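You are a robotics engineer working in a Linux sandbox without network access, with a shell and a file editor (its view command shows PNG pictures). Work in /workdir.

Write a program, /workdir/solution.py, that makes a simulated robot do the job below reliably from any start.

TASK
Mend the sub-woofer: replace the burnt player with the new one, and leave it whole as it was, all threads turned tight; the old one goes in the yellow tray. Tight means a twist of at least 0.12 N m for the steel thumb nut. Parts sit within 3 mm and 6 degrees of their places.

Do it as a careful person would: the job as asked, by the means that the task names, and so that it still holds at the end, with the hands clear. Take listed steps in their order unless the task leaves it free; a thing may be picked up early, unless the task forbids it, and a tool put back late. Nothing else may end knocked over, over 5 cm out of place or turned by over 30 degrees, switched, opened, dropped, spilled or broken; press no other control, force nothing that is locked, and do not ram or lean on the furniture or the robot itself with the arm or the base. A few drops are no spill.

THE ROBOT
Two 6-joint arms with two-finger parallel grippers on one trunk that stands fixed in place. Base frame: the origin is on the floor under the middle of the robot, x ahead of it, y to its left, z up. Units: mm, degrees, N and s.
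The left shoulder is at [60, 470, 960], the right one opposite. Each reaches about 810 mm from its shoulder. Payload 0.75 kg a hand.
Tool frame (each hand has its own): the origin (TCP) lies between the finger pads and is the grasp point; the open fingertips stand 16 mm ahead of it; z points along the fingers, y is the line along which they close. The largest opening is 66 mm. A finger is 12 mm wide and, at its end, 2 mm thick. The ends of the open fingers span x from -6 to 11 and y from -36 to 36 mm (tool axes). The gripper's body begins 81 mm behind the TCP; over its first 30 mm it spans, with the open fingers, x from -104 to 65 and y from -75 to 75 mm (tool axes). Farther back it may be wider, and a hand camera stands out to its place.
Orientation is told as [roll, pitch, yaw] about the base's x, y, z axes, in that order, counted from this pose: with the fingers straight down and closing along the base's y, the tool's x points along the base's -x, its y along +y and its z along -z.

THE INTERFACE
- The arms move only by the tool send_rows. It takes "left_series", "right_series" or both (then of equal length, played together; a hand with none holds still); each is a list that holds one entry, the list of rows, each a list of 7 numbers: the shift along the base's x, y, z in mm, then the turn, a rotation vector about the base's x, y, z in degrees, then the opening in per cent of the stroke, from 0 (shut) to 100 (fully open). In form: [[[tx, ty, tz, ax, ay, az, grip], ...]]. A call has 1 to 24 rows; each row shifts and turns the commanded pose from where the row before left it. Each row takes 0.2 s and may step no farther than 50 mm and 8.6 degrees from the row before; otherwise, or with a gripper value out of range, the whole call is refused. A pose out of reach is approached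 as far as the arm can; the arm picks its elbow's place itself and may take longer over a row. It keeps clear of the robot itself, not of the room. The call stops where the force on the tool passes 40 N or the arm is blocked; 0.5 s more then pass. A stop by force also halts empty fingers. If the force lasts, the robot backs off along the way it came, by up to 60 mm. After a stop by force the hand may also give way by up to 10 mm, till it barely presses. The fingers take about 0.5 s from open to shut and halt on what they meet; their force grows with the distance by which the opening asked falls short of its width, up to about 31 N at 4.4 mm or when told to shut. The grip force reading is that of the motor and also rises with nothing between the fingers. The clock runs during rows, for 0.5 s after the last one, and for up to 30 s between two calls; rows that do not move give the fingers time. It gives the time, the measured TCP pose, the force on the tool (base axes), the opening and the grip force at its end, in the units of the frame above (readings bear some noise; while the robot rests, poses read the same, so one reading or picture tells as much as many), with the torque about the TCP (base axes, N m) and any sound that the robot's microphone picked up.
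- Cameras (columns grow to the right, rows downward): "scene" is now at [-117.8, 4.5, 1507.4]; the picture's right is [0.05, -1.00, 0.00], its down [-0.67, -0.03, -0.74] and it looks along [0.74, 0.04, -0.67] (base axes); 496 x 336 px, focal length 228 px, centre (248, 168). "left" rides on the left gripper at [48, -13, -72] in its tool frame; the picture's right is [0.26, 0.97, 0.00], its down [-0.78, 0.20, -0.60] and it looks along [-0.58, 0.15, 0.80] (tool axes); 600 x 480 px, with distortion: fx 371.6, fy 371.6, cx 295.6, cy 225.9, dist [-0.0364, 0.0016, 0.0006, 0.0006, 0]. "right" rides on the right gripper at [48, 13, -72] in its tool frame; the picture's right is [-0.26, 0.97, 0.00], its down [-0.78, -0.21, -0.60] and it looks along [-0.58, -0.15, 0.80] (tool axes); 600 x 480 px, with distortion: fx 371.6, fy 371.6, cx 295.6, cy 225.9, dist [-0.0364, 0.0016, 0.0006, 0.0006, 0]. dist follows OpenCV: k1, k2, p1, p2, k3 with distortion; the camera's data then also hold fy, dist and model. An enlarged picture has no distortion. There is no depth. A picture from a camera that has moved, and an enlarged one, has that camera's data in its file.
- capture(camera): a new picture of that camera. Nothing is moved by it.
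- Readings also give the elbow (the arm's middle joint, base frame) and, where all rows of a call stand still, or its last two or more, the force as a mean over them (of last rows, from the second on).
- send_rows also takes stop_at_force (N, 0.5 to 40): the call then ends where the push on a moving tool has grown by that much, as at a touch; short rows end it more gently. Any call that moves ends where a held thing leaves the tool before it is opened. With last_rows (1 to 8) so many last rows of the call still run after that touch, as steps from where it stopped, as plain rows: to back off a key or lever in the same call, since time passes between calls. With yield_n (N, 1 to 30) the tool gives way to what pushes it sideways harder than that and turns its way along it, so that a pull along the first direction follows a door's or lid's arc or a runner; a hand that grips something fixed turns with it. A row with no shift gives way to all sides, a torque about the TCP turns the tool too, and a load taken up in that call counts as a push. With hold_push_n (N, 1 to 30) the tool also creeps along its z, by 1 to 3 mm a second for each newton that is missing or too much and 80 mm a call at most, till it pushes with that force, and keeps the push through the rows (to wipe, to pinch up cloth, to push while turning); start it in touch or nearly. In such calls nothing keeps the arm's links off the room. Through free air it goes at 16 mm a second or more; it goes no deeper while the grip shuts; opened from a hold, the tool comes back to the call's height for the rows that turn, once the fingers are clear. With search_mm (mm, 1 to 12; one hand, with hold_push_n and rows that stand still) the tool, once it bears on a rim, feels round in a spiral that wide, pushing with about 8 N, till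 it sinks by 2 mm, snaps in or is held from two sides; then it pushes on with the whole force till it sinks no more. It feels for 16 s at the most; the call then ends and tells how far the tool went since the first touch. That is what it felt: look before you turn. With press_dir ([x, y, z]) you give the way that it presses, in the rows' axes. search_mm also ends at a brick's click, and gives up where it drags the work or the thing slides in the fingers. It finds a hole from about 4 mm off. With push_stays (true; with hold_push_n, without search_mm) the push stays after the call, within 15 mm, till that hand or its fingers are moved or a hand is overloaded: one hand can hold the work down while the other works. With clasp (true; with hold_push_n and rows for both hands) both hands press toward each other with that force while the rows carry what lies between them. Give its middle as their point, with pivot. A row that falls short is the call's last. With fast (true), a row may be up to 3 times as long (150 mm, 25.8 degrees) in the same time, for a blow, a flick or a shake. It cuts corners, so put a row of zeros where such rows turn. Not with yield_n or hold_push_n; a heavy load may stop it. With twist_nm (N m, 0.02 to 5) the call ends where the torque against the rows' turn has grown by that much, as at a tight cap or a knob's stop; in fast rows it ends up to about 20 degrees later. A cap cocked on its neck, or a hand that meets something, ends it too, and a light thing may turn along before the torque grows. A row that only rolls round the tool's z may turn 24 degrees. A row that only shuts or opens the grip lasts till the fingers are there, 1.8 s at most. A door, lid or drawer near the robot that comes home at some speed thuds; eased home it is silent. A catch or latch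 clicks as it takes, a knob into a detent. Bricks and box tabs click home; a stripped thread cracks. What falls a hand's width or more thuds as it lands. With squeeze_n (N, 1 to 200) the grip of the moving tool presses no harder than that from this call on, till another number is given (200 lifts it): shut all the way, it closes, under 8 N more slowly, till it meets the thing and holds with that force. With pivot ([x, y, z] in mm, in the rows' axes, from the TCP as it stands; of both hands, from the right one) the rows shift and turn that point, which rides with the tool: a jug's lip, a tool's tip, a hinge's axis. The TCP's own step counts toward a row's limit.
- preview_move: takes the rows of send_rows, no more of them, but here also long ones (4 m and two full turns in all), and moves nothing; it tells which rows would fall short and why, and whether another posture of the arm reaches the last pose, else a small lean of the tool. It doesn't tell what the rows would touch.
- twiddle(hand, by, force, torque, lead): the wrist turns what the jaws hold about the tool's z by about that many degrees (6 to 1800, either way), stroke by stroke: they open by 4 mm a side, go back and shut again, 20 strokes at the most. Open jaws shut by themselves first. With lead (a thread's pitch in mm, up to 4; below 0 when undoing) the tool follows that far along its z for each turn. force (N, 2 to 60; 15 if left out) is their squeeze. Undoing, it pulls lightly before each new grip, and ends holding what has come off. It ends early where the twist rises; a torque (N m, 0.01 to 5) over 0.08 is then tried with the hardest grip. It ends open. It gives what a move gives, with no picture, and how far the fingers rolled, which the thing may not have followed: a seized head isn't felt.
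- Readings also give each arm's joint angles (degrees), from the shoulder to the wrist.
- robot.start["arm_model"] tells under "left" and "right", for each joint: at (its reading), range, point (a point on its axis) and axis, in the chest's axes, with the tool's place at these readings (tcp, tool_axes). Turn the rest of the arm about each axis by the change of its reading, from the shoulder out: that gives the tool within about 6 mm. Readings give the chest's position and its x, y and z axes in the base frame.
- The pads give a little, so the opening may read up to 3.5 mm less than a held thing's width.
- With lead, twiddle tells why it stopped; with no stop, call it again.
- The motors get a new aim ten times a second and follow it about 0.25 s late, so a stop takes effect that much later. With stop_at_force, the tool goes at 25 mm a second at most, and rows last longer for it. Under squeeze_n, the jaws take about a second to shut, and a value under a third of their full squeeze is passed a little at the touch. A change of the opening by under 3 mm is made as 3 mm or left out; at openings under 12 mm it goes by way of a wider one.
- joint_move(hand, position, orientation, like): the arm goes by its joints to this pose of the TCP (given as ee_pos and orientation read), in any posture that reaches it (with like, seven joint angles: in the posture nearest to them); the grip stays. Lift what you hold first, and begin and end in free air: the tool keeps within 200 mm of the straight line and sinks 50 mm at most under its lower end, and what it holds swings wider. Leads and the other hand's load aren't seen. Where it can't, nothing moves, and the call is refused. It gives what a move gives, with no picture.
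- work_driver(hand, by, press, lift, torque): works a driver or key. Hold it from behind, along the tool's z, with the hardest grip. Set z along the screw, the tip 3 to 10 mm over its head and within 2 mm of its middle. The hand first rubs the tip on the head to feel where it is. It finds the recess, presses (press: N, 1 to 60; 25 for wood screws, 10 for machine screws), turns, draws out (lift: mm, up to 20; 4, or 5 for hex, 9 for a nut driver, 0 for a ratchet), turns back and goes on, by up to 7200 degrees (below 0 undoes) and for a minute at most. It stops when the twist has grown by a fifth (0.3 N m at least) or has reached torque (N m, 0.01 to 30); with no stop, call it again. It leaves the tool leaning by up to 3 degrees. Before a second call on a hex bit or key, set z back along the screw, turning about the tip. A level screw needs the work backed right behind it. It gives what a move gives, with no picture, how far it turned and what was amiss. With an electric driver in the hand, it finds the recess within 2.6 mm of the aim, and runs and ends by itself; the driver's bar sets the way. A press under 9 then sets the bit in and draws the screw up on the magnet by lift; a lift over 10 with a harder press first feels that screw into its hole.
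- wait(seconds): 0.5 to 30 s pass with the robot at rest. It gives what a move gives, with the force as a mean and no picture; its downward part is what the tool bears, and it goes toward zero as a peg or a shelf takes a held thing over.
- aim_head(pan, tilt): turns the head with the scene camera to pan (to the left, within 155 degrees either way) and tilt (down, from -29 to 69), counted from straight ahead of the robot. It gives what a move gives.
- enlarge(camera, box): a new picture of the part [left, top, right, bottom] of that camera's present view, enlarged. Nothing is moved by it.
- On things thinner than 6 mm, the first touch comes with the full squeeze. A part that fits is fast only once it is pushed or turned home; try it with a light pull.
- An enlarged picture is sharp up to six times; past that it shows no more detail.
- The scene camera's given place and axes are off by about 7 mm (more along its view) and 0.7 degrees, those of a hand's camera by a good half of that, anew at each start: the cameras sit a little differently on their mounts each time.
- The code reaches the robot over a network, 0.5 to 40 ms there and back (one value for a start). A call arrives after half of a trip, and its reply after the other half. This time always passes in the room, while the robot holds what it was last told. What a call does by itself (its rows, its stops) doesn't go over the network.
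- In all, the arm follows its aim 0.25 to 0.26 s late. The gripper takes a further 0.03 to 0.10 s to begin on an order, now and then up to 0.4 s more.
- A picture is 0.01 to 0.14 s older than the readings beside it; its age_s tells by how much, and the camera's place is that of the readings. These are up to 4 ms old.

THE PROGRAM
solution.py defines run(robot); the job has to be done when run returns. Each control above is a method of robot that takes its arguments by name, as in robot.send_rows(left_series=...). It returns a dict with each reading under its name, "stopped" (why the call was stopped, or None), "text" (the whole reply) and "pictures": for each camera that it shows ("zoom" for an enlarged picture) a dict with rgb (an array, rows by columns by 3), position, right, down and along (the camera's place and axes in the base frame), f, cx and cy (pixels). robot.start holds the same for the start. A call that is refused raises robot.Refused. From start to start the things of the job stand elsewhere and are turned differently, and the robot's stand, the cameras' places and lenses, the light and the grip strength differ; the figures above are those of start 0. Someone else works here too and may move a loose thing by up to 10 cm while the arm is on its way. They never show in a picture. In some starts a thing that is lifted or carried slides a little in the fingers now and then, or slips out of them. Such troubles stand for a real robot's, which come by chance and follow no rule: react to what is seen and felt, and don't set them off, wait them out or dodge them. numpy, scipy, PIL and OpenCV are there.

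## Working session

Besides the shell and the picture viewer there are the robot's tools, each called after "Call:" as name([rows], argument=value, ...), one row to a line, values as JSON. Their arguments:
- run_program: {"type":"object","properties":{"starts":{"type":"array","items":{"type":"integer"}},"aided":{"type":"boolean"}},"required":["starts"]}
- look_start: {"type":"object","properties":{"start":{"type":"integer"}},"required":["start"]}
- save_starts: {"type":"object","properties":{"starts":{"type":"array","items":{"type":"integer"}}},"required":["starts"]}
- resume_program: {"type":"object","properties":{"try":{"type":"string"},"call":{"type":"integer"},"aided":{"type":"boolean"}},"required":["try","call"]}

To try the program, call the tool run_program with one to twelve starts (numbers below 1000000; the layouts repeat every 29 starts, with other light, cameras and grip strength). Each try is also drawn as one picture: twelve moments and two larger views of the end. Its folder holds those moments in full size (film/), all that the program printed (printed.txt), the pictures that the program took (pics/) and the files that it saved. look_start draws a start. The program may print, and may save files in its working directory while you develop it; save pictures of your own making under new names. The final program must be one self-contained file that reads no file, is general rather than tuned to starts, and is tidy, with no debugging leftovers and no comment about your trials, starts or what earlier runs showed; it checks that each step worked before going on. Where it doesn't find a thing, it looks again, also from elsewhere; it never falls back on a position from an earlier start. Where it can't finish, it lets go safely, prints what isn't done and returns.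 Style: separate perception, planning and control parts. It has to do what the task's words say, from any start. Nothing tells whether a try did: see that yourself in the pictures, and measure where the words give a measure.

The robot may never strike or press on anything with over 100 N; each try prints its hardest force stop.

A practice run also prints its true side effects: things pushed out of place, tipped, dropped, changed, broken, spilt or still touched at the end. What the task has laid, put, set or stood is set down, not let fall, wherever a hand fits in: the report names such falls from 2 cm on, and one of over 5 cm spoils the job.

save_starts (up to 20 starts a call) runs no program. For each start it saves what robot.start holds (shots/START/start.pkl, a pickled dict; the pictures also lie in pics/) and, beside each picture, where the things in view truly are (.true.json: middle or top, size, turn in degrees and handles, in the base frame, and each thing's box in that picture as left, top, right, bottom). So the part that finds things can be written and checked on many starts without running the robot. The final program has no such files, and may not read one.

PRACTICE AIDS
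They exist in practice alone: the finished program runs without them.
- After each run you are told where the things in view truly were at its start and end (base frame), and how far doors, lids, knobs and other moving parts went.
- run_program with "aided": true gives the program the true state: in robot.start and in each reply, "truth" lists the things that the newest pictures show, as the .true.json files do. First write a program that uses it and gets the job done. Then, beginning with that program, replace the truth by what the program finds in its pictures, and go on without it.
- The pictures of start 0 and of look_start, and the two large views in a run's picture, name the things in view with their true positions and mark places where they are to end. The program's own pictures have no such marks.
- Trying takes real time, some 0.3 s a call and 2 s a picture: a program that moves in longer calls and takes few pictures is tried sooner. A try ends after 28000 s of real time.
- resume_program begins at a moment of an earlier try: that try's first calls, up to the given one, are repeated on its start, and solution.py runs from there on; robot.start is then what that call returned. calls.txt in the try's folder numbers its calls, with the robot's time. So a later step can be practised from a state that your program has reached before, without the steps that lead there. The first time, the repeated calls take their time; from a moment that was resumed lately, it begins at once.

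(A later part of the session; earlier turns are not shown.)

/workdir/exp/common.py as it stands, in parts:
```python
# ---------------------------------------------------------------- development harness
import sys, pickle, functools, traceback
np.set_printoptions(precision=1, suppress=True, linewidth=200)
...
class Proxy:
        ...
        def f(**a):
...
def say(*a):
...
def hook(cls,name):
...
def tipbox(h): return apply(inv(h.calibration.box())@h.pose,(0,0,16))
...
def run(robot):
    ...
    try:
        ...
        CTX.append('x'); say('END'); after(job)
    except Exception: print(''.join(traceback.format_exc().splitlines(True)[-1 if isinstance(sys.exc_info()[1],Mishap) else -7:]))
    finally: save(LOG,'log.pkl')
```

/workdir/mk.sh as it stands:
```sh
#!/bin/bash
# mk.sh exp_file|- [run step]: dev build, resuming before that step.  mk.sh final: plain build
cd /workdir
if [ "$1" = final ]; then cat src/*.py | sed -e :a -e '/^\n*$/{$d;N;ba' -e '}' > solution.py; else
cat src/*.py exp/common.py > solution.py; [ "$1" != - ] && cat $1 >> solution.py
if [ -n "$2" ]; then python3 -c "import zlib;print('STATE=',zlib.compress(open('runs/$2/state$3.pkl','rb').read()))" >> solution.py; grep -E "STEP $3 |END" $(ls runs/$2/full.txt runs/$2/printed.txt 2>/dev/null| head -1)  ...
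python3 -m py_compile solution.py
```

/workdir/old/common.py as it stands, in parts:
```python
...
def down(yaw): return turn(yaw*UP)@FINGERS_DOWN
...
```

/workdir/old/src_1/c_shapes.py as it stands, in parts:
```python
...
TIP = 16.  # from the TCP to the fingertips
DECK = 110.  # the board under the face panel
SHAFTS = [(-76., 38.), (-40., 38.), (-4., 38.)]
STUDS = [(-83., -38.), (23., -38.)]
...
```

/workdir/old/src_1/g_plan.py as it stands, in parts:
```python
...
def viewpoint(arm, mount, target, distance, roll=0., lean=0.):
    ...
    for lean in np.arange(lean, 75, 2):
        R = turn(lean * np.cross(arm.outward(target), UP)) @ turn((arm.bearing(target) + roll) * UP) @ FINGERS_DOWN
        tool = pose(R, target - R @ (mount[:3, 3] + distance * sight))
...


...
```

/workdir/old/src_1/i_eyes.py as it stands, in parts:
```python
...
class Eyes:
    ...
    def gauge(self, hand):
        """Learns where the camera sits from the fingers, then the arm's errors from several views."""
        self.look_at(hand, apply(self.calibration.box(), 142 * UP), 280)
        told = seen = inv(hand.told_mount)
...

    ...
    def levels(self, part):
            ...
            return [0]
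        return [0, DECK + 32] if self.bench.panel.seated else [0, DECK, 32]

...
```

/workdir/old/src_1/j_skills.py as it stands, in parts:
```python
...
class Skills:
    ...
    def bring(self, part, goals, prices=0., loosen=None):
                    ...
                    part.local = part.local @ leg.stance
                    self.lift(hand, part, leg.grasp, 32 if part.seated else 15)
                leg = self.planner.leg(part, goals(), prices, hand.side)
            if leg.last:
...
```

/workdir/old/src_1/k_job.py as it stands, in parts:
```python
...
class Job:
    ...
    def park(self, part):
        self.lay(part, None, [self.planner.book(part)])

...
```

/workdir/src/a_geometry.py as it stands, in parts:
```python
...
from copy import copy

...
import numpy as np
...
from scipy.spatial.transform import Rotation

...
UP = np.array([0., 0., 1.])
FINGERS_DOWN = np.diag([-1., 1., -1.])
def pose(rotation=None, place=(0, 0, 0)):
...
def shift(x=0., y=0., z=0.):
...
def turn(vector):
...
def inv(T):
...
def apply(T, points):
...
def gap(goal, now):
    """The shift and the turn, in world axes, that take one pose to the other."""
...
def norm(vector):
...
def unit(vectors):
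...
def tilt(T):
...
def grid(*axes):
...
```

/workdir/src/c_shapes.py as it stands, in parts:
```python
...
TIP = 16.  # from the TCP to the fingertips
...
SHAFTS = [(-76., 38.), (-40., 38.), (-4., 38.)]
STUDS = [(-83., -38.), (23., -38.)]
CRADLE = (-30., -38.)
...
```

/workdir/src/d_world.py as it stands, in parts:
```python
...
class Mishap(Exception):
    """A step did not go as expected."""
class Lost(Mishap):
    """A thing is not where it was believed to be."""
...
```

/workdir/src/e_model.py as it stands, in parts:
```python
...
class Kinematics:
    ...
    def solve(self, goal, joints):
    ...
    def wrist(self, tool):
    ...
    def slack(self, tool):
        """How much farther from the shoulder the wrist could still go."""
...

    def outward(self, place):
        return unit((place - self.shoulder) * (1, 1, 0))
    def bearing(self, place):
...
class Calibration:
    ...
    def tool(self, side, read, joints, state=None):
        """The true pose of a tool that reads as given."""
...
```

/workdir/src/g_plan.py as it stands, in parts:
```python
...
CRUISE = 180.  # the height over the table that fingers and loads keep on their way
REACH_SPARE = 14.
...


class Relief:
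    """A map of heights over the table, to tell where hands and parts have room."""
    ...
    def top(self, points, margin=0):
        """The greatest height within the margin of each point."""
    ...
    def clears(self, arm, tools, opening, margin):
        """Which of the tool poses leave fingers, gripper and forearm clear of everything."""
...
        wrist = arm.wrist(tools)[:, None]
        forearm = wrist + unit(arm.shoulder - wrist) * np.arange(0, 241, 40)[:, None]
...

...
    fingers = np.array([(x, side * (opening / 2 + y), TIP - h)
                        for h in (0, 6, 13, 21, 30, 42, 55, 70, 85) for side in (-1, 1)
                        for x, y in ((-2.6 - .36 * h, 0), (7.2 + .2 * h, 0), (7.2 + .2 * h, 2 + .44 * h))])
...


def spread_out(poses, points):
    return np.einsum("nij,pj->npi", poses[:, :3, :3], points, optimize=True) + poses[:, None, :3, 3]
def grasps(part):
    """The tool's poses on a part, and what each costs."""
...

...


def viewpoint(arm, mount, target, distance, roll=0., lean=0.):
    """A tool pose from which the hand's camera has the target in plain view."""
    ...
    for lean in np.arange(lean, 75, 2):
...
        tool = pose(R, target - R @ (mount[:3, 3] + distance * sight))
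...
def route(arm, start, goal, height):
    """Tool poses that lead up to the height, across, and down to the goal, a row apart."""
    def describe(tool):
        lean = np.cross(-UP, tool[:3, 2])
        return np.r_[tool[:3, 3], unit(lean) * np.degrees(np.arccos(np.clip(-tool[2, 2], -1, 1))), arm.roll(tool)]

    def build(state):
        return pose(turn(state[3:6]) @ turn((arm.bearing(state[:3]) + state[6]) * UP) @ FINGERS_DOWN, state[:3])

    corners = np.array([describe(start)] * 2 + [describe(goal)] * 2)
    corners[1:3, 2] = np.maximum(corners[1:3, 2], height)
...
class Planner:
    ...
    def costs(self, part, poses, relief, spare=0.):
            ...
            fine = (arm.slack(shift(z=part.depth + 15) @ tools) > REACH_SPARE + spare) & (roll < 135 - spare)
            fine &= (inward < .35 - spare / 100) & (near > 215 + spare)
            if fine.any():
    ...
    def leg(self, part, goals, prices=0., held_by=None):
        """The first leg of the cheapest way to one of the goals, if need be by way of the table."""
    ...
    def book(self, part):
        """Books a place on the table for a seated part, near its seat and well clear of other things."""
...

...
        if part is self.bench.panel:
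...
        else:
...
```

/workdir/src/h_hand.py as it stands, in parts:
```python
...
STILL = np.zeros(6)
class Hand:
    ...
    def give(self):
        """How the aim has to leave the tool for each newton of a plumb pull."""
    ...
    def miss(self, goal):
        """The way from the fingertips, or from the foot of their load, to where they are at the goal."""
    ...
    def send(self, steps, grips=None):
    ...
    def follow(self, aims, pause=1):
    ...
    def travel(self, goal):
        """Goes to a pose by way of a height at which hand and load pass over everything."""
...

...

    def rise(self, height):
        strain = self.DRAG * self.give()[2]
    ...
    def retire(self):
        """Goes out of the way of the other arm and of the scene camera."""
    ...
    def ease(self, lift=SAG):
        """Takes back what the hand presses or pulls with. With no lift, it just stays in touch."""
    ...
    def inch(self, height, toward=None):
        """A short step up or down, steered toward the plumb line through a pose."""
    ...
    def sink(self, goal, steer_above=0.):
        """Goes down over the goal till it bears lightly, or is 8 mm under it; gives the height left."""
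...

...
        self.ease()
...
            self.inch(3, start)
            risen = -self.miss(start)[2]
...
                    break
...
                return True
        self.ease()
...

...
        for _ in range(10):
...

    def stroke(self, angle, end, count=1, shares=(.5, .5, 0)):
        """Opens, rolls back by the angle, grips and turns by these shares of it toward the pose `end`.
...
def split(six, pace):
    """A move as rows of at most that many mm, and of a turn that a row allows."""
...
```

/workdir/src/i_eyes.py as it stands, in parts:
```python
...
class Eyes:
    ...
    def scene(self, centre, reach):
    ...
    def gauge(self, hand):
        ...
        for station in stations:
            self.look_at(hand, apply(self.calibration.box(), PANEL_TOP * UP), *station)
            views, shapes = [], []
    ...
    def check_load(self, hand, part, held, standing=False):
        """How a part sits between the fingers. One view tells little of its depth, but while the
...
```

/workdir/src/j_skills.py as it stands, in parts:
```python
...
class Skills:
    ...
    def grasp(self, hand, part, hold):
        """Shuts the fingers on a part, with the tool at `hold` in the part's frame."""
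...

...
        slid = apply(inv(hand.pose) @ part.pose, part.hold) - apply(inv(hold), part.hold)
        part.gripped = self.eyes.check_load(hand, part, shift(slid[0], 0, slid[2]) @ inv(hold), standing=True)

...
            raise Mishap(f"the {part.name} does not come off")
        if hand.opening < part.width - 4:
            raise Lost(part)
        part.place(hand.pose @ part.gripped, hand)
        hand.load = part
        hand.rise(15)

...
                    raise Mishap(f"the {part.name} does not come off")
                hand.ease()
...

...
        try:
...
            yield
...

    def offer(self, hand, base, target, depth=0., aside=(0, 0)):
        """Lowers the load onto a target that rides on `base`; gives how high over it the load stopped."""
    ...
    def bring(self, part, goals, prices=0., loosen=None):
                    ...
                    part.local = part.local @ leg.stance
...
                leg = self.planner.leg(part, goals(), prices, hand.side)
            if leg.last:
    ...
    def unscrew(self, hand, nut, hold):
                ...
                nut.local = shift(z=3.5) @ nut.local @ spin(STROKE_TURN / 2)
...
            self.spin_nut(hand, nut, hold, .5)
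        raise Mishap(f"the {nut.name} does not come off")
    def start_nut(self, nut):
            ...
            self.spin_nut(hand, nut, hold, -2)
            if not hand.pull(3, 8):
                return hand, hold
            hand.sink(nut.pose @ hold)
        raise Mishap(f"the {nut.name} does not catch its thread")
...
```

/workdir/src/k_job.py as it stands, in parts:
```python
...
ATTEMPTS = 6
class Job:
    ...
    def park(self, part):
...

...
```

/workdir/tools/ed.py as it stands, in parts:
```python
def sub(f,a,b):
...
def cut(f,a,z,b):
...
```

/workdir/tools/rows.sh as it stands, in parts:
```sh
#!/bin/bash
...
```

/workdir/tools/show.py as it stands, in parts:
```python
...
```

View /workdir/view/a.jpg

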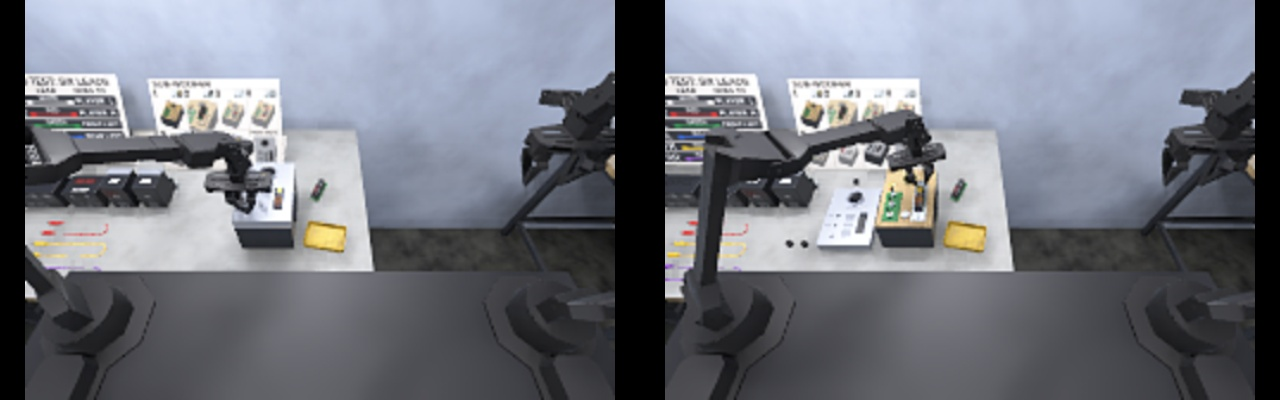

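```bash
cd /workdir && python3 - <<'E'
exec(open('tools/ed.py').read())
sub('src/a_geometry.py','from contextlib import suppress\n','from contextlib import contextmanager, suppress\n')
sub('src/a_geometry.py','from scipy.spatial.transform','from scipy.spatial import cKDTree\nfrom scipy.spatial.transform')
cut('src/g_plan.py','        fingers = np.array([(x, side','        wrist = arm.wrist(tools)[:, None]','''        fingers, body = hand_points(opening)
''')
sub('src/g_plan.py','def spread_out(','''def hand_points(opening):
    """Points on the fingers, and on the rail, the cameras and the wrist behind them (tool frame)."""
    fingers = np.array([(x, side * (opening / 2 + y), TIP - h)
                        for h in (0, 6, 13, 21, 30, 42, 55, 70, 85) for side in (-1, 1)
                        for x, y in ((-2.6 - .36 * h, 0), (7.2 + .2 * h, 0), (7.2 + .2 * h, 2 + .44 * h))])
    depths = -81, -105, -130
    return fingers, np.r_[grid((-32, 0, 32), np.linspace(-1, 1, 9) * (55 + .3 * opening), depths),
                          grid((-104, -85, -66, -48, 48, 65), (-28, 0, 28), depths),
                          grid((-40, 40), (-40, 40), (-155, -190, -225))]


def spread_out(''')
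s=open('src/g_plan.py').read().rstrip('\n')
open('src/g_plan.py','w').write(s+'''

    def steadying(self, arm, part, puller):
        """The pose of shut fingers that best keeps the cabinet from tipping while another tool pulls at a part."""
        if part is self.bench.panel:
            spots = grid(CRADLE[0] + np.arange(-10, 23, 4), [CRADLE[1]], [PANEL_TOP + 1])
        else:
            spots = grid(np.arange(-90, 21, 10), (-60, -15, 0, 15), [PANEL_TOP])
        edges, distances = np.r_[np.eye(2), -np.eye(2)], np.tile(self.bench.panel.half, 2)
        tipping = FIT_FORCE * (distances + edges @ apply(part.seat, part.hold)[:2]) - CABINET_WEIGHT * distances
        tools, costs = [], []
        for spot in spots:
            place = apply(self.bench.woofer.pose, spot)
            for lean, roll in grid((45, 52, 60), (-90, -45, 0, 45, 90)):
                R = leaning(arm, place, roll, lean)
                lowest = min(grid((-2.6, 7.2), (-2, 2), [TIP]), key=lambda corner: R[2] @ corner)
                tools.append(pose(R, place - R @ lowest))
                costs.append((tipping / (distances + edges @ spot[:2])).max() + abs(roll) / 20 + lean / 10)
        tools, other = np.array(tools), cKDTree(apply(puller, np.concatenate(hand_points(part.width))))
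        swept = np.concatenate([points - back * UP for points in hand_points(0) for back in (0, 40, 80)])
        room = other.query(spread_out(shift(z=10) @ tools, swept), distance_upper_bound=45)[0].min(1)
        fine = (room > 22) & (arm.slack(tools) > 25) & Relief(self.bench).clears(arm, shift(z=2) @ tools, 0, 10)
        if not fine.any():
            raise Mishap("the other hand can't hold the sub-woofer down")
        return tools[np.where(fine, costs + np.maximum(40 - room, 0), np.inf).argmin()]


''')
sub('src/g_plan.py','REACH_SPARE = 14.\n','REACH_SPARE = 14.\nFIT_FORCE, CABINET_WEIGHT = 25., 17.  # N\n')
sub('src/g_plan.py','def viewpoint(','''def leaning(arm, place, roll, lean):
    """The turn of a tool that faces outward at a place, rolled and then leaned away from the shoulder."""
    return turn(lean * np.cross(arm.outward(place), UP)) @ turn((arm.bearing(place) + roll) * UP) @ FINGERS_DOWN


def viewpoint(''')
sub('src/g_plan.py','R = turn(lean * np.cross(arm.outward(target), UP)) @ turn((arm.bearing(target) + roll) * UP) @ FINGERS_DOWN','R = leaning(arm, target, roll, lean)')
sub('src/c_shapes.py','DECK = 110.  # the board under the face panel\n','DECK, PANEL_TOP = 110., 142.  # the heights of the board under the face panel, and of that panel\n')
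s=open('src/i_eyes.py').read().replace('142 * UP','PANEL_TOP * UP').replace('DECK + 32','PANEL_TOP'); open('src/i_eyes.py','w').write(s)

cut('src/h_hand.py','    def pull(self','    def stroke(self','''    def pull(self, height, force, yielding=2.5):
        """Draws straight up with up to that force; tells whether the thing has come free by that height.
        It eases off where more than the thing's own weight has come along by `yielding` mm."""
        start, self.sounds = self.pose, ""
        self.ease()
        while self.force[2] > -force and self.strain < 75:
            self.inch(3, start)
            risen = -self.miss(start)[2]
            if self.force[2] < -11 and "pop" not in self.sounds:
                if risen > yielding:
                    break
            elif risen >= height:
                return True
        self.ease()
        return "pop" in self.sounds

    def bear_down(self, force):
        """Leans on what the fingertips touch with about that force."""
        for _ in range(10):
            if self.force[2] < force - 2:
                self.send(split(-min(force - self.force[2], 7) * self.give(), 8) + [STILL] * 2)

''')
sub('src/h_hand.py','    def rise(self','''    def glide(self, goal):
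        """Goes straight to a nearby place without turning."""
        start = apply(self.pose, TIP * UP)
        for point in np.linspace(start, start + self.miss(goal), int(norm(self.miss(goal)) / 14) + 2)[1:]:
            self.send(split(np.r_[point - apply(self.pose, TIP * UP), 0, 0, 0], 10) + [STILL])

    def rise(self''')

cut('src/j_skills.py','    def lift(self','    def offer(self','''    def size_up(self, hand, part, hold):
        """Measures how a part that is still standing sits in the shut fingers."""
        slid = apply(inv(hand.pose) @ part.pose, part.hold) - apply(inv(hold), part.hold)
        part.gripped = self.eyes.check_load(hand, part, shift(slid[0], 0, slid[2]) @ inv(hold), standing=True)

    def lift(self, hand, part, height):
        """Draws the grasped part straight up by a height, and takes it along."""
        if height > 0 and not hand.pull(height, 16, 3.5):
            raise Mishap(f"the {part.name} does not come off")
        if hand.opening < part.width - 4:
            raise Lost(part)
        part.place(hand.pose @ part.gripped, hand)
        hand.load = part
        hand.rise(15)

    def unplug(self, hand, part, hold):
        """Pulls a push fit off. If the cabinet starts to come along, the other hand holds it down."""
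        self.grasp(hand, part, hold)
        self.size_up(hand, part, hold)
        start = hand.pose
        if not hand.pull(6, 34):
            with self.held_down(hand, part):
                if not hand.pull(6, 36, 6):
                    raise Mishap(f"the {part.name} does not come off")
                hand.ease()
        self.lift(hand, part, part.depth + 1 + hand.miss(start)[2])

    @contextmanager
    def held_down(self, puller, part):
        helper = next(hand for hand in self.hands.values() if hand is not puller)
        spot = self.planner.steadying(helper.arm, part, puller.pose)
        near = shift(z=10) @ spot
        helper.grip = 0.
        helper.travel(near @ shift(z=-110))
        try:
            helper.glide(near)
            helper.free_lag = gap(helper.aim, helper.read)
            if abs(helper.sink(spot)) > 5:
                raise Mishap("the sub-woofer's top was not felt")
            helper.bear_down(28)
            yield
        finally:
            helper.ease()
            helper.glide(near)
            helper.glide(near @ shift(z=-110))
            helper.grip = 100.
            helper.retire()

''')
sub('src/j_skills.py','''                    self.lift(hand, part, leg.grasp, 32 if part.seated else 15)
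''','''                    self.size_up(hand, part, leg.grasp)
                    self.lift(hand, part, part.depth + 1 if part.seated else 5)
''')
sub('src/j_skills.py','''                return self.lift(hand, nut, hold, 14)
            hand.ease()
''','''                self.size_up(hand, nut, hold)
                return self.lift(hand, nut, nut.depth + 1)
''')
sub('src/j_skills.py','''            if not hand.pull(3, 8):
                hand.ease()
''','''            if not hand.pull(3, 8):
''')
sub('src/k_job.py','self.lay(part, None, [self.planner.book(part)])','self.lay(part, None, [self.planner.book(part)], loosen=self.skills.unplug)')
sub('exp/common.py',"splitlines(True)[-7:]","splitlines(True)[-1 if isinstance(sys.exc_info()[1],Mishap) else -7:]")
sub('exp/common.py',"import pickle, functools","import sys, pickle, functools")
E
cat tools/ground.py; cat > exp/s.py <<'E'
STOP=6; ATTEMPTS=2
@hook(Planner,'steadying')
def _(f,s,arm,part,puller):
    T=f(s,arm,part,puller); o=cKDTree(apply(puller, np.concatenate(hand_points(part.width))))
    say('** steady',apply(inv(s.bench.woofer.pose)@T,TIP*UP),'lean',round(180-tilt(T)),'roll',round(arm.roll(T)),'room %.0f'%o.query(apply(T,np.concatenate(hand_points(0))))[0].min()); return T
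@hook(Hand,'bear_down')
def _(f,h,F):
    f(h,F); say('** bear',h.force,tipbox(h),'strain %.0f'%h.strain); JOB.eyes.scene(apply(h.pose,TIP*UP)+60*UP,130)
@hook(Job,'steps')
def _(f,s):
    global JOB; JOB=s; return f(s)
E
./mk.sh exp/s.py 035_start1 2
```

```text
exec(open('/workdir/tools/v.py').read())
import time
ims=[]
st=pickle.load(open('/workdir/shots/0/start.pkl','rb')); arms={s:Kinematics(st,s) for s in ('left','right')}
for s in (0,7,11,13,14):
    L=load(f'018_start{s}'); v=mkview(L[1]); cal=Calibration(arms,np.eye(4)); b=Bench(cal)
    f=lambda sh,per,z,r:best_standing(v,sh,overhead_guesses(v,sh,np.eye(4),(450,50,z),330,range(0,per,5)),r)
    sc,T=f(b.assembly(),360,740,8); cal.state[-4:]=*T[:3,3],heading(T); b.new.place(level(f(b.new.shape,360,b.table,1)[1])); b.tray.place(level(f(b.tray.shape,180,b.table,1)[1]))
    b.ground=ground_map(v,b.resting(),b.table); P=Planner(b,arms); t=time.time()
    try:
        W=P.working_place(); sd,g=P.slide(W); print(s,round(sc,2),gap(W,b.woofer.pose)[:2],sd,round(180-tilt(g)),round(time.time()-t,1)); cal.move_box(W)
        for p in (b.panel,*b.knobs): P.book(p)
        print('  book',round(time.time()-t,1))
    except Mishap as m: print(m)
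    for p,T in P.booked.items(): p.place(T)
    b.frame.place(b.panel.pose@shift(-36,0,32)@spin(30))
    for n,x in zip(b.nuts,(-75,15)): n.place(b.woofer.pose@shift(x,-2,110),b.woofer)
    for p,G in ((b.old,[b.tray.pose@shift(z=4)@spin(a) for a in (0,20,-20,180,160,200)]),(b.new,[b.woofer.pose@b.new.seat])):
        for k in range(3):
            try: t=time.time(); g=P.leg(p,G)
            except Mishap as m: print(m); break
            print('  ',p.name,g.side,'stance',rotvec(g.stance).round(),'lean',round(180-tilt(g.grasp)),g.target[:2,3].round(),round(heading(g.target)),round(time.time()-t,1)); p.place(g.target)
            if g.last: break
    rgb=v.overhead(np.arange(*MAP_X,2.),np.arange(*MAP_Y,2.),b.table)[0].astype(float); H=Relief(b).heights
    rgb[b.ground==0]*=(.7,1,.7); rgb[b.ground==TALL]+=(90,0,0); rgb[b.ground==LOW]*=.5
    fl=lambda a:np.swapaxes(a,0,1)[::-1,::-1][:,:520]
    ims+=[fl(np.clip(rgb,0,255).astype(np.uint8)),fl(np.clip(np.sqrt(H)*20,0,255).astype(np.uint8))]
mont(ims,4,sc=.7)
  95  151 STEP 2 pull off knob 1
```

Call:
resume_program(try="035_start1", call=95, aided=true)

```text
start 1: the program ran to its end; ended at 214 s after 43 calls; force stops 0; side effects: sub cabinet was pushed out of place; sub knob is still touched; picture: runs/036_start1/film.png
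truly, at the start (base frame, mm): new player middle [567.0, -189.0, 756.0], turned 73.0 degrees; clamp frame middle [415.0, -88.0, 861.0], turned -90.0 degrees; sub-woofer face panel middle [445.0, -50.0, 870.0], turned -90.0 degrees; black control knob middle [369.0, -12.0, 890.0], turned -90.0 degrees; black control knob middle [405.0, -12.0, 890.0], turned -90.0 degrees; burnt player middle [415.0, -88.0, 866.0], turned -90.0 degrees; yellow tray top [404.0, -205.0, 744.0], turned 178.0 degrees; small sub-woofer middle [445.0, -50.0, 817.0], turned -90.0 degrees; yellow tray middle [404.0, -205.0, 751.0], turned 178.0 degrees; rear right speaker middle [525.0, 325.0, 792.0], turned -90.0 degrees; sub-woofer leaflet middle [716.0, 114.0, 873.0], turned -101.0 degrees; front right speaker middle [525.0, 420.0, 792.0], turned -90.0 degrees
truly, at the end (base frame, mm): new player middle [567.0, -189.0, 756.0], turned 73.0 degrees; sub-woofer face panel middle [364.0, 44.0, 870.0], turned -80.0 degrees; black control knob middle [283.0, 68.0, 890.0], turned -79.0 degrees; black control knob middle [318.0, 74.0, 890.0], turned -80.0 degrees; black control knob middle [354.0, 81.0, 890.0], turned -80.0 degrees; burnt player middle [342.0, 2.0, 866.0], turned -80.0 degrees; yellow tray top [404.0, -205.0, 744.0], turned 178.0 degrees; small sub-woofer middle [364.0, 44.0, 817.0], turned -80.0 degrees; yellow tray middle [404.0, -205.0, 751.0], turned 178.0 degrees; rear right speaker middle [525.0, 325.0, 792.0], turned -90.0 degrees; sub-woofer leaflet middle [716.0, 114.0, 873.0], turned -101.0 degrees; front right speaker middle [525.0, 420.0, 792.0], turned -90.0 degrees
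111 s2 ** steady [-85.1 -14.4 147.6] lean 60 roll -45 room 34
112 s2   ** MISHAP a move fell short ['come_down', 'follow', 'send']
136 s2 ** steady [-77.3 -15.7 143.7] lean 60 roll 90 room 34
138 s2   ** MISHAP a move fell short ['come_down', 'follow', 'send']
<run_path>.Mishap: a move fell short
```

```bash
cd /workdir; cut -c1-330 runs/036_start1/full.txt; tools/rows.sh 036_start1 100 116 140
```

```text
  95    0 STEP 2 pull off knob 1
 102  165   load m0.54 n116 [ 0.3 -0.2 -0.2  0.8 -0.4  0. ] w 16.9
 111  174   pull (6, 34) False Fmin -17.3 w 16.9
 111  174 ** steady [-85.1 -14.4 147.6] lean 60 roll -45 room 34
 112  177   ! None right hand out of reach, approached as far as the arm can: row 12 (row 12: the arm can't take that pose from this posture; short by 28.0 mm and 5.0 degrees)
 112  177   ** MISHAP a move fell short ['come_down', 'follow', 'send']
 123  194   load m0.54 n116 [ 0.2 -0.1 -0.2  0.6 -0.3  0. ] w 16.9
 136  206   pull (6, 34) False Fmin -21.0 w 16.9
 136  206 ** steady [-77.3 -15.7 143.7] lean 60 roll 90 room 34
 138  214   ! None right hand out of reach, approached as far as the arm can: row 8 (row 8: the arm can't take that pose from this posture; short by 17.0 mm and 6.0 degrees)
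 138  214   ** MISHAP a move fell short ['come_down', 'follow', 'send']
100 l tip [-74.4 38.4 147.4] F [0.8 -1.5 2.9] w 33.1 lag [-0.2 -0.3 -0.4 0. 0. 0. ]
101 l tip [-74.3 38.4 147.1] F [-1.5 2.9 3.7] w 16.9 lag [0. 0.1 0.3 -0.1 0.3 -0.1]
103 l tip [-74.4 38.4 147. ] F [-0.6 0.5 1.2] w 16.9 lag [1.2 -1.9 5.6 -0.8 -0.2 -0. ]
104 l tip [-74.4 38.4 147. ] F [-0.2 3. -4.1] w 16.9 lag [1.6 -2.4 8.6 -1.1 -0.3 -0. ]
105 l tip [-74.4 38.4 147.1] F [-1.3 3.1 -6.6] w 16.9 lag [2.2 -3.4 11.5 -1.5 -0.6 -0.1]
106 l tip [-74.5 38.3 147.1] F [-1.4 4.2 -10.8] w 16.9 lag [2.9 -4.3 14.5 -1.8 -0.8 -0.1]
107 l tip [-74.5 38.4 147.1] F [1.7 -2.2 -11.1] w 16.9 lag [3.6 -5.3 17.5 -2.2 -0.9 -0.1]
108 l tip [-74. 39.1 147. ] F [-2.3 6.2 -17.3] w 16.9 lag [3.9 -7.1 20.6 -2.7 -1.2 -0.1]
109 l tip [-73. 38.1 148.7] F [-3.4 6.6 -16.7] w 16.9 lag [3.4 -7.7 21.9 -3. -1.1 -0.3]
110 l tip [-72.5 38. 149.6] F [-0.1 1.4 -16.3] w 16.9 lag [2.4 -8.1 24. -3.3 -1.3 -0.2]
111 l tip [-74.3 38. 147.1] F [-0.4 0.7 -1. ] w 16.9 lag [2.8 -1.4 8.1 -1. -0.3 -0. ]
112 r tip [-143.5 -120.8 248.9] F [1.4 -0.3 2.5] w 0.0 lag [0. 0. 0. 0. 0. 0.] right hand out of reach, approached as far as the arm can: ro
113 l tip [-74.3 38. 147.1] F [1.9 -1.2 2.8] w 16.9 lag [1.1 -1.8 5.6 -0.8 -0.2 -0. ]
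114 l tip [-74.3 38. 147.1] F [0.2 -0.1 0.4] w 27.0 lag [1.1 -1.8 5.6 -0.8 -0.2 -0. ]
115 l tip [-73.9 36.3 176. ] F [1.5 -1.7 -4.4] w 27.0 lag [2. -2.6 17.4 -2. -0.7 -0.2]
116 r tip [-141.3 -120.6 251.2] F [-1.3 -2.5 0.5] w 0.0 lag [1.8 1.8 7.2 0.8 -0.5 0.1]
```

```bash
cd /workdir && python3 - <<'E'
exec(open('tools/ed.py').read())
cut('src/g_plan.py','    def describe(tool):','    corners = np.array([describe','''    def describe(tool):
        lean = turn(-arm.bearing(tool[:3, 3]) * UP) @ np.cross(-UP, tool[:3, 2])
        return np.r_[tool[:3, 3], unit(lean) * (180 - tilt(tool)), arm.roll(tool)]

    def build(state):
        return pose(turn(arm.bearing(state[:3]) * UP) @ turn(state[3:6]) @ turn(state[6] * UP) @ FINGERS_DOWN, state[:3])

''')
sub('src/e_model.py','    def outward(self','''    def bend(self, tool):
        """The angle between forearm and hand. Near zero, the hand can only lean in the arm's own plane."""
        way = self.wrist(tool) - self.shoulder
        reach = np.linalg.norm(way, axis=-1, keepdims=True)
        pitch = np.arcsin(way[..., 2:] / reach) - np.arccos(np.minimum(reach / self.full_reach, 1))
        forearm = np.cos(pitch) * self.outward(self.wrist(tool)) + np.sin(pitch) * UP
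        return np.degrees(np.arccos(np.clip((forearm * tool[..., :3, 2]).sum(-1), -1, 1)))

    def outward(self''')
sub('src/g_plan.py','& (near > 215 + spare)','& (near > 215 + spare) & (arm.bend(shift(z=100) @ tools) > 20)')
cut('src/h_hand.py','    def glide(self','    def rise(self','''    def glide(self, goal):
        """Goes straight to a nearby place, turning only as the whole arm swings."""
        start = apply(self.pose, TIP * UP)
        for point in np.linspace(start, start + self.miss(goal), int(norm(self.miss(goal)) / 14) + 2)[1:]:
            step, place = point - apply(self.pose, TIP * UP), self.aim[:3, 3]
            self.send(split(np.r_[step, 0, 0, self.arm.bearing(place + step) - self.arm.bearing(place)], 10) + [STILL])

''')
sub('src/j_skills.py','''        near = shift(z=10) @ spot
        helper.grip = 0.
        helper.travel(near @ shift(z=-110))
''','''        near, far = shift(z=10) @ spot, shift(z=25) @ spot @ shift(z=-110)
        helper.grip = 0.
        helper.follow(route(helper.arm, helper.aim, far, 0))
''')
sub('src/j_skills.py','helper.glide(near @ shift(z=-110))','helper.glide(far)')
E
./mk.sh exp/s.py 035_start1 2
```

```text
  95  151 STEP 2 pull off knob 1
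```

Call:
resume_program(try="035_start1", call=95, aided=true)

```text
start 1: the program ran to its end; ended at 412 s after 201 calls; force stops 0; side effects: sub cabinet was pushed out of place; picture: runs/037_start1/film.png
truly, at the start (base frame, mm): new player middle [567.0, -189.0, 756.0], turned 73.0 degrees; clamp frame middle [415.0, -88.0, 861.0], turned -90.0 degrees; sub-woofer face panel middle [445.0, -50.0, 870.0], turned -90.0 degrees; black control knob middle [369.0, -12.0, 890.0], turned -90.0 degrees; black control knob middle [405.0, -12.0, 890.0], turned -90.0 degrees; burnt player middle [415.0, -88.0, 866.0], turned -90.0 degrees; yellow tray top [404.0, -205.0, 744.0], turned 178.0 degrees; small sub-woofer middle [445.0, -50.0, 817.0], turned -90.0 degrees; yellow tray middle [404.0, -205.0, 751.0], turned 178.0 degrees; rear right speaker middle [525.0, 325.0, 792.0], turned -90.0 degrees; sub-woofer leaflet middle [716.0, 114.0, 873.0], turned -101.0 degrees; front right speaker middle [525.0, 420.0, 792.0], turned -90.0 degrees
truly, at the end (base frame, mm): new player middle [567.0, -189.0, 756.0], turned 73.0 degrees; clamp frame middle [343.0, 1.0, 861.0], turned -80.0 degrees; steel thumb nut middle [290.0, -9.0, 871.0], turned -80.0 degrees; sub-woofer face panel middle [366.0, 276.0, 760.0], turned 11.0 degrees; black control knob middle [517.0, 201.0, 747.0], turned -141.0 degrees; black control knob middle [261.0, 214.0, 747.0], turned -110.0 degrees; burnt player middle [343.0, 0.0, 866.0], turned -80.0 degrees; yellow tray top [404.0, -205.0, 744.0], turned 178.0 degrees; rear right speaker middle [525.0, 325.0, 792.0], turned -90.0 degrees; yellow audio lead middle [333.0, 502.0, 742.0]; front right speaker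 middle [525.0, 420.0, 792.0], turned -90.0 degrees; red audio lead middle [405.0, 515.0, 743.0]; test player middle [525.0, 533.0, 777.0], turned -90.0 degrees; yellow jack plug middle [315.0, 613.0, 746.0], turned -178.0 degrees; red jack plug middle [423.0, 613.0, 746.0], turned -1.0 degrees; small sub-woofer middle [365.0, 43.0, 817.0], turned -80.0 degrees
112 s2 ** steady [-77.3 -15.7 143.7] lean 60 roll 90 room 35
114 s2   ** MISHAP a move fell short ['held_down', 'follow', 'send']
136 s2 ** steady [-85.1 -14.4 147.6] lean 60 roll -45 room 33
155 s2 ** bear [-0.8 -0.7 33.9] [-83.  -13.9 148.1] strain -56
296 sx END
```

```bash
cd /workdir && grep -v "see\|load\|settle" runs/037_start1/full.txt | cut -c1-230; tools/rows.sh 037_start1 137 180 112 | awk 'NR%2==1 || (NR>12 && NR<34)'; python3 tools/show.py 037_start1 157
```

```text
  95    0 STEP 2 pull off knob 1
 112  175   pull (6, 34) False Fmin -18.2 w 16.9
 112  175 ** steady [-77.3 -15.7 143.7] lean 60 roll 90 room 35
 114  182   ! None right hand out of reach, approached as far as the arm can: row 7 (row 7: the arm can't take that pose from this posture; short by 13.0 mm and 5.0 degrees)
 114  182   ** MISHAP a move fell short ['held_down', 'follow', 'send']
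 136  212   pull (6, 34) False Fmin -18.5 w 16.9
 136  212 ** steady [-85.1 -14.4 147.6] lean 60 roll -45 room 33
 152  231   sink left 1.3 xy [-1.9 -1.1] F [-0.6 -2.2  5.2]
 155  235 ** bear [-0.8 -0.7 33.9] [-83.  -13.9 148.1] strain -56
 163  241   ! None heard: pop
 165  242   pull (6, 36, 6) True Fmin -10.8 w 16.9
 185  268   pull (np.float64(4.779534885635599), 16, 3.5) True Fmin -4.9 w 16.9
 193  282   sink left 0.6 xy [-0.4  0.6] F [-8.6  6.1  8.7]
 197  286 STEP 3 pull off knob 2
 208  301   ! None heard: pop
 212  305   pull (6, 34) True Fmin -11.0 w 16.9
 219  312   pull (np.float64(4.731464114035248), 16, 3.5) True Fmin -3.9 w 16.9
 228  327   sink left 1.7 xy [0.  1.3] F [-4.4  5.3 12.2]
 232  330 STEP 4 pull off knob 3
 243  345   ! None heard: pop
 245  347   pull (6, 34) True Fmin -11.8 w 16.9
 252  353   pull (np.float64(5.326641241461516), 16, 3.5) True Fmin -4.5 w 16.9
 259  365   sink left 2.0 xy [ 0.5 -0. ] F [-3.1  3.3 13.3]
 263  368 STEP 5 lift off the face panel
 280  390   ! None heard: pop
 280  390   pull (6, 34) True Fmin -17.4 w 57.2
 284  394   pull (np.float64(7.957612130353709), 16, 3.5) True Fmin -3.8 w 57.2
 292  409   sink left 1.0 xy [-1.1  0.6] F [-1.1  0.1 13.6]
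 296  412 END
137 r tip [-146.2 -89.9 224.2] F [-0.3 -1.9 1.9] w 0.0 lag [2.9 1.5 4.9 0.6 0.3 0.7]
139 r tip [-131.3 -74.9 209.7] F [-1.7 -5.5 1.5] w 0.0 lag [2.9 4.4 6.3 0.9 0.1 0.7]
141 r tip [-119.9 -56.2 194.1] F [-1.5 -6.2 1.1] w 0.0 lag [2.7 4.6 7.3 1. 0.1 0.8]
143 r tip [-105.4 -39.3 180. ] F [-3.9 -5.7 1.6] w 0.0 lag [4.3 4. 7. 0.9 0. 0.4]
145 r tip [-91.9 -22.9 165.2] F [-4.2 -5.4 1.6] w 0.0 lag [4.7 3.8 7.2 0.9 0.1 0.2]
147 r tip [-82.5 -14.1 155.4] F [-1.3 -2.4 3.2] w 0.0 lag [-2.1 -0.8 -1.4 -0.4 0.3 0.3]
149 r tip [-82. -12.8 151.2] F [0.1 -1. 3.7] w 0.0 lag [-3.5 -2.6 -3.5 -0.7 0.5 0.3]
150 r tip [-82.7 -13.9 149.2] F [1. 1. 2.3] w 0.0 lag [-3.9 -3.5 -4.1 -1.2 0.5 0.5]
151 r tip [-83. -13.7 149.1] F [0. -0.5 3.7] w 0.0 lag [-3.8 -3.8 -6.5 -1.4 0.5 0.3]
152 r tip [-83. -13.7 149. ] F [-0.6 -2.2 5.2] w 0.0 lag [-4.2 -4.8 -8.9 -1.8 0.6 0.5]
153 r tip [-83. -13.9 148.7] F [2.2 3.6 12.4] w 0.0 lag [-8. -11.9 -25.7 -4.4 1.8 0.5]
154 r tip [-83.1 -14.1 148.5] F [2.1 2.8 22.1] w 0.0 lag [-11.2 -18.9 -42.4 -7. 2.7 0.9]
155 r tip [-83. -13.9 148.1] F [-0.8 -0.7 33.9] w 0.0 lag [-14.5 -25.3 -56.4 -9. 3.5 0.7]
158 l tip [-75. 37. 146.8] F [-2.3 5.4 -1.9] w 16.9 lag [0.9 -1.9 5.7 -0.5 -0.3 -0. ]
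159 l tip [-75.1 37. 146.8] F [-0.9 3.2 -4.6] w 16.9 lag [1.2 -2.4 8.7 -0.8 -0.2 -0. ]
160 l tip [-75.2 37.1 146.8] F [-0.1 0.8 -7. ] w 16.9 lag [1.9 -3.4 11.7 -1.3 -0.4 -0. ]
161 l tip [-75.2 37. 146.8] F [-0.4 2.1 -10.2] w 16.9 lag [2.4 -4.3 14.7 -1.6 -0.7 -0. ]
162 l tip [-75.3 37. 146.8] F [1.5 -0.1 -10.8] w 16.9 lag [3.1 -5.2 17.7 -2. -0.9 -0. ]
163 l tip [-75.1 36.6 150. ] F [-3.1 4.7 -5.5] w 16.9 lag [3.5 -5.9 17.5 -2.4 -1.1 -0. ] heard: pop
164 l tip [-75.1 36.7 152.3] F [1.3 -0.5 -5.1] w 16.9 lag [3.3 -5.6 18.2 -2.6 -1.1 -0. ]
165 l tip [-75.2 36.7 153.9] F [-0.5 1.7 -5.5] w 16.9 lag [3.4 -5.6 19.6 -2.5 -1.1 -0. ]
166 l tip [-75. 36.8 154.2] F [0.6 -2.5 0.8] w 16.9 lag [1. -1.9 5.4 -0.8 -0.1 -0.1]
167 r tip [-79.4 -8.9 155.7] F [-1.7 -3.6 -0.4] w 0.0 lag [-0.1 -0.2 5. 0.4 -0.1 0.3]
168 r tip [-81.7 -12.3 155.1] F [3.7 8. -3.8] w 0.0 lag [-2.9 -3. 7.5 0.5 -0.1 0.5]
169 r tip [-89.8 -19.5 165.1] F [2.4 7.8 -5.4] w 0.0 lag [-1.3 -4.3 5.6 0.1 -0.1 0. ]
170 r tip [-94.9 -30.3 170.9] F [4. 7.3 -3.4] w 0.0 lag [-0.8 -4. 5.8 0.2 -0. 0.1]
171 r tip [-100.2 -38.3 180.9] F [4.6 6.9 -5.1] w 0.0 lag [-1.4 -4.9 4.3 -0.1 0.1 0.1]
173 r tip [-113.4 -57.6 196.1] F [3.3 6.3 -4.3] w 0.0 lag [-2.8 -4.5 2.6 -0.2 0.2 0.4]
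175 r tip [-126.3 -73.4 212.5] F [2. 5.9 -2.8] w 0.0 lag [-2.6 -6.3 1.1 -0.1 0.2 -0.2]
177 r tip [-140. -92.7 229. ] F [2.4 6.8 -3.2] w 0.0 lag [-1.7 -6.3 -0.1 -0.2 0.1 -0.2]
179 l tip [-75.4 36.9 153.6] F [0.2 -1.4 0.5] w 16.9 lag [1.5 -1.8 6.3 -0.7 -0.3 0.1]
```

View /workdir/view/a.jpg

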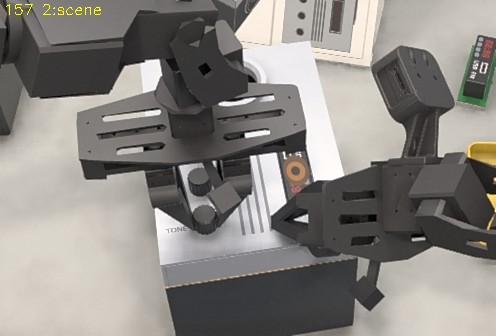

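```bash
cd /workdir && python3 - <<'E'
exec(open('tools/ed.py').read())
sub('src/g_plan.py','''grid((-32, 0, 32), np.linspace(-1, 1, 9) * (55 + .3 * opening), depths),
''','''grid((-32, 0, 32), np.linspace(-75, 75, 9), depths[:2]),
''')
sub('src/g_plan.py','grid((-40, 40), (-40, 40), (-155, -190, -225))]','grid((-36, 36), (-36, 36), (-130, -160, -190, -225))]')
sub('src/g_plan.py','''def leaning(arm, place, roll, lean):
    """The turn of a tool that faces outward at a place, rolled and then leaned away from the shoulder."""
    return turn(lean * np.cross(arm.outward(place), UP)) @ turn((arm.bearing(place) + roll) * UP) @ FINGERS_DOWN
''','''def leaning(arm, place, roll, lean, aside=0.):
    """The turn of a tool at a place: rolled from facing outward, then leaned outward or aside from that."""
    axis = turn(aside * UP) @ np.cross(arm.outward(place), UP)
    return turn(lean * axis) @ turn((arm.bearing(place) + roll) * UP) @ FINGERS_DOWN
''')
sub('src/g_plan.py','''            for lean, roll in grid((45, 52, 60), (-90, -45, 0, 45, 90)):
                R = leaning(arm, place, roll, lean)
''','''            for attitude in grid((-45, 0, 45), (50, 58, 66), (-25, 25)):
                R = leaning(arm, place, *attitude)
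''')
sub('src/g_plan.py','.max() + abs(roll) / 20 + lean / 10)','.max() + attitude[1] / 10)')
sub('src/g_plan.py',"fine = (room > 22) & (arm.slack(tools) > 25) & Relief(self.bench).clears(arm, shift(z=2) @ tools, 0, 10)","""fine = (room > 22) & (arm.slack(tools) > 25) & (arm.bend(tools) > 20)
        fine &= Relief(self.bench).clears(arm, shift(z=2) @ tools, 0, 10)""")
cut('src/h_hand.py','    def glide(self','    def rise(self','''    def glide(self, goal):
        """Goes straight to a nearby place without turning."""
        start = apply(self.pose, TIP * UP)
        for point in np.linspace(start, start + self.miss(goal), int(norm(self.miss(goal)) / 25) + 2)[1:]:
            self.send(split(np.r_[point - apply(self.pose, TIP * UP), 0, 0, 0], 10) + [STILL])

''')
sub('src/j_skills.py','helper.follow(route(helper.arm, helper.aim, far, 0))','helper.travel(far)')
sub('src/j_skills.py','shift(z=25) @ spot @ shift(z=-110)','shift(z=10) @ spot @ shift(z=-110)')
E
cat > tools/st.py <<'E'
exec(open('/workdir/tools/v.py').read())
np.set_printoptions(precision=1,suppress=True,linewidth=200)
PX=None
def state(run,k): return Un(open(f'/workdir/runs/{run}/state{k}.pkl','rb')).load()[0]
E
cat > /tmp/a.py <<'E'
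exec(open('/workdir/tools/st.py').read())
import time
for s in (1,3,5,14):
    job=state('035_start%d'%s,2); b=job.bench; P=job.planner; H=job.hands['right']
    if s==1: print(H.arm.limits.T)
    for p in (*b.knobs,b.panel):
        g=P.leg(p,[P.booked[p]]); pu=p.pose@g.grasp; t=time.time(); T=P.steadying(H.arm,p,pu); t=time.time()-t
        o=cKDTree(apply(pu, np.concatenate(hand_points(p.width)))); q=H.joints; Q=[]
        for w in route(H.arm,H.read,shift(z=35)@T@shift(z=-110),946)+[T]: q=H.arm.solve(w,q); Q.append(q)
        print(s,p.name,g.side,apply(inv(b.woofer.pose)@T,TIP*UP),'lean',round(180-tilt(T)),'roll',round(H.arm.roll(T)),'room %.0f'%o.query(apply(T,np.concatenate(hand_points(0))))[0].min(),'slack %.0f'%H.arm.slack(T),q[3:],'step',np.abs(np.diff(Q[:-1],axis=0)).max().round(),'%.1fs'%t)
        p.place(P.booked[p])
E
python3 /tmp/a.py
```

```text
[[-175. -104.    2. -175. -105. -175.]
 [ 175.   70.  178.  175.  126.  175.]]
1 knob 1 left [-83.7 -14.3 146. ] lean 66 roll -44 room 35 slack 238 [117.5  40.3 -72.6] step 15.0 0.2s
1 knob 2 left [-91.7  21.1 146. ] lean 66 roll 44 room 41 slack 214 [-115.4   38.5   68.9] step 14.0 0.2s
1 knob 3 left [-61.5  21.2 146. ] lean 66 roll 44 room 47 slack 197 [-113.6   37.4   66.1] step 13.0 0.2s
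1 face panel left [ -5.  -37.4 149.8] lean 66 roll -45 room 47 slack 208 [-115.3   37.2  157.6] step 16.0 0.0s
3 knob 1 left [  1.5 -12.1 148.7] lean 66 roll 1 room 38 slack 80 [ 89.9  30.8 -80.4] step 9.0 0.2s
3 knob 2 left [-92.8   5.7 146. ] lean 66 roll 44 room 47 slack 104 [-97.1  32.   44.3] step 9.0 0.2s
3 knob 3 left [-58.5  17.9 148.7] lean 66 roll -1 room 39 slack 81 [-90.2  30.8  80.7] step 9.0 0.2s
3 face panel left [ -6.2 -35.3 149.7] lean 66 roll -1 room 47 slack 103 [-96.5  31.4  88.2] step 9.0 0.0s
5 knob 1 left [  1.5 -12.1 148.7] lean 66 roll 1 room 37 slack 157 [ 107.9   34.1 -102.6] step 12.0 0.2s
5 knob 2 left [-92.9  20.6 146. ] lean 66 roll 44 room 41 slack 167 [-109.3   35.3   60. ] step 11.0 0.2s
5 knob 3 left [-62.7  20.7 146. ] lean 66 roll 44 room 46 slack 156 [-107.5   34.6   57.6] step 11.0 0.2s
5 face panel left [ -6.2 -35.3 149.7] lean 66 roll -1 room 47 slack 180 [-111.3   35.5  107.2] step 13.0 0.0s
14 knob 1 left [-53.7 -14.2 146. ] lean 66 roll -44 room 35 slack 40 [ 76.   31.8 -19.1] step 7.0 0.2s
14 knob 2 left [-91.9  21.  146. ] lean 66 roll 44 room 41 slack 31 [-72.2  32.3  14.4] step 9.0 0.2s
14 knob 3 left [-57.1   1.1 148.8] lean 66 roll -45 room 47 slack 31 [-71.2  31.8 103. ] step 8.0 0.2s
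14 face panel left [ -5.  -37.2 149.8] lean 66 roll -45 room 47 slack 31 [-71.1  31.8 102.9] step 8.0 0.0s
```

```bash
cd /workdir && python3 - <<'E'
exec(open('tools/ed.py').read())
sub('src/g_plan.py','''            for attitude in grid((-45, 0, 45), (50, 58, 66), (-25, 25)):
                R = leaning(arm, place, *attitude)
''','''            for roll, lean, aside in grid((-45, 0, 45), (50, 56, 62), (-25, 25)):
                R = leaning(arm, place, roll - aside, lean, aside)
''')
sub('src/g_plan.py','attitude[1] / 10','lean / 10')
E
python3 /tmp/a.py | cut -c1-100; cat > /tmp/b.py <<'E'
exec(open('/workdir/tools/st.py').read())
job=state('035_start3',11); b=job.bench; P=job.planner
print(gap(b.frame.pose,b.woofer.pose),gap(b.panel.pose,b.woofer.pose), b.frame.carrier)
tools=b.frame.pose@grasps(b.frame)[0]; R=Relief(b,b.frame); f,bd=hand_points(b.frame.gape)
for pts,m in ((f,2),(bd,10)):
    p=spread_out(tools,pts); print((p[...,2]-R.table-R.top(p,m)).min(1))
print(P.costs(b.frame,[b.frame.pose],R),P.costs(b.frame,[b.woofer.pose@b.frame.seat],R))
E
python3 /tmp/b.py
```

```text
[[-175. -104.    2. -175. -105. -175.]
 [ 175.   70.  178.  175.  126.  175.]]
1 knob 1 left [-92.2 -13.6 144. ] lean 62 roll -70 room 30 slack 238 [113.1  35.6 -42.4] step 12.0 0
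1 knob 2 left [-89.8  20.1 147.4] lean 62 roll 24 room 40 slack 208 [-107.9   34.1   80.8] step 15.0
1 knob 3 left [-59.6  20.1 147.4] lean 62 roll 24 room 42 slack 191 [-105.6   33.1   77.6] step 14.0
1 face panel left [ -6.4 -32.8 148.1] lean 56 roll 24 room 40 slack 188 [-90.9  29.1  63. ] step 14.
3 knob 1 left [  9.  -11.4 148.5] lean 62 roll 20 room 32 slack 70 [ 76.5  29.9 -86.8] step 9.0 0.2s
3 knob 2 left [-90.7  20.1 147.4] lean 62 roll 24 room 36 slack 85 [-81.5  30.1  47.9] step 9.0 0.2s
3 knob 3 left [-60.5  20.1 147.4] lean 62 roll 24 room 43 slack 73 [-77.8  30.4  43.5] step 9.0 0.2s
3 face panel left [ -7.6 -32.6 148.1] lean 56 roll 24 room 41 slack 84 [-65.7  30.3  32.8] step 8.0 
5 knob 1 left [  9.  -11.4 148.5] lean 62 roll 20 room 31 slack 147 [  97.6   30.5 -112. ] step 13.0
5 knob 2 left [-90.8   5.1 147.4] lean 62 roll 24 room 41 slack 175 [-102.6   32.3   73.8] step 11.0
5 knob 3 left [-60.6  20.1 147.4] lean 62 roll 24 room 43 slack 150 [-97.9  31.2  67.7] step 10.0 0.
5 face panel left [ -7.5 -32.6 148.1] lean 56 roll 24 room 41 slack 161 [-85.1  28.7  55.9] step 10.
14 knob 1 left [-92.3 -13.7 144. ] lean 62 roll -70 room 30 slack 56 [72.4 30.5  8.1] step 6.0 0.2s
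14 knob 2 left [-90.   20.1 147.4] lean 62 roll 24 room 40 slack 25 [-60.   34.   22.3] step 9.0 0.2
14 knob 3 left [-57.9  -1.5 144. ] lean 62 roll 70 room 50 slack 27 [-61.2  33.1 -21.5] step 8.0 0.2
14 face panel left [ -6.  -39.7 145. ] lean 62 roll 70 room 48 slack 27 [-61.1  33.1 -21.6] step 8.0
[-51.3 178.9  31.4   0.    0.  -29.9] [-14.9 180.    0.2   0.    0.    0.5] None
[-0.1 -0.1]
[88.9 88.9]
[[[ 0. inf]
  [inf inf]]] [[[ 2.8 18.7]
  [ inf  inf]]]
```

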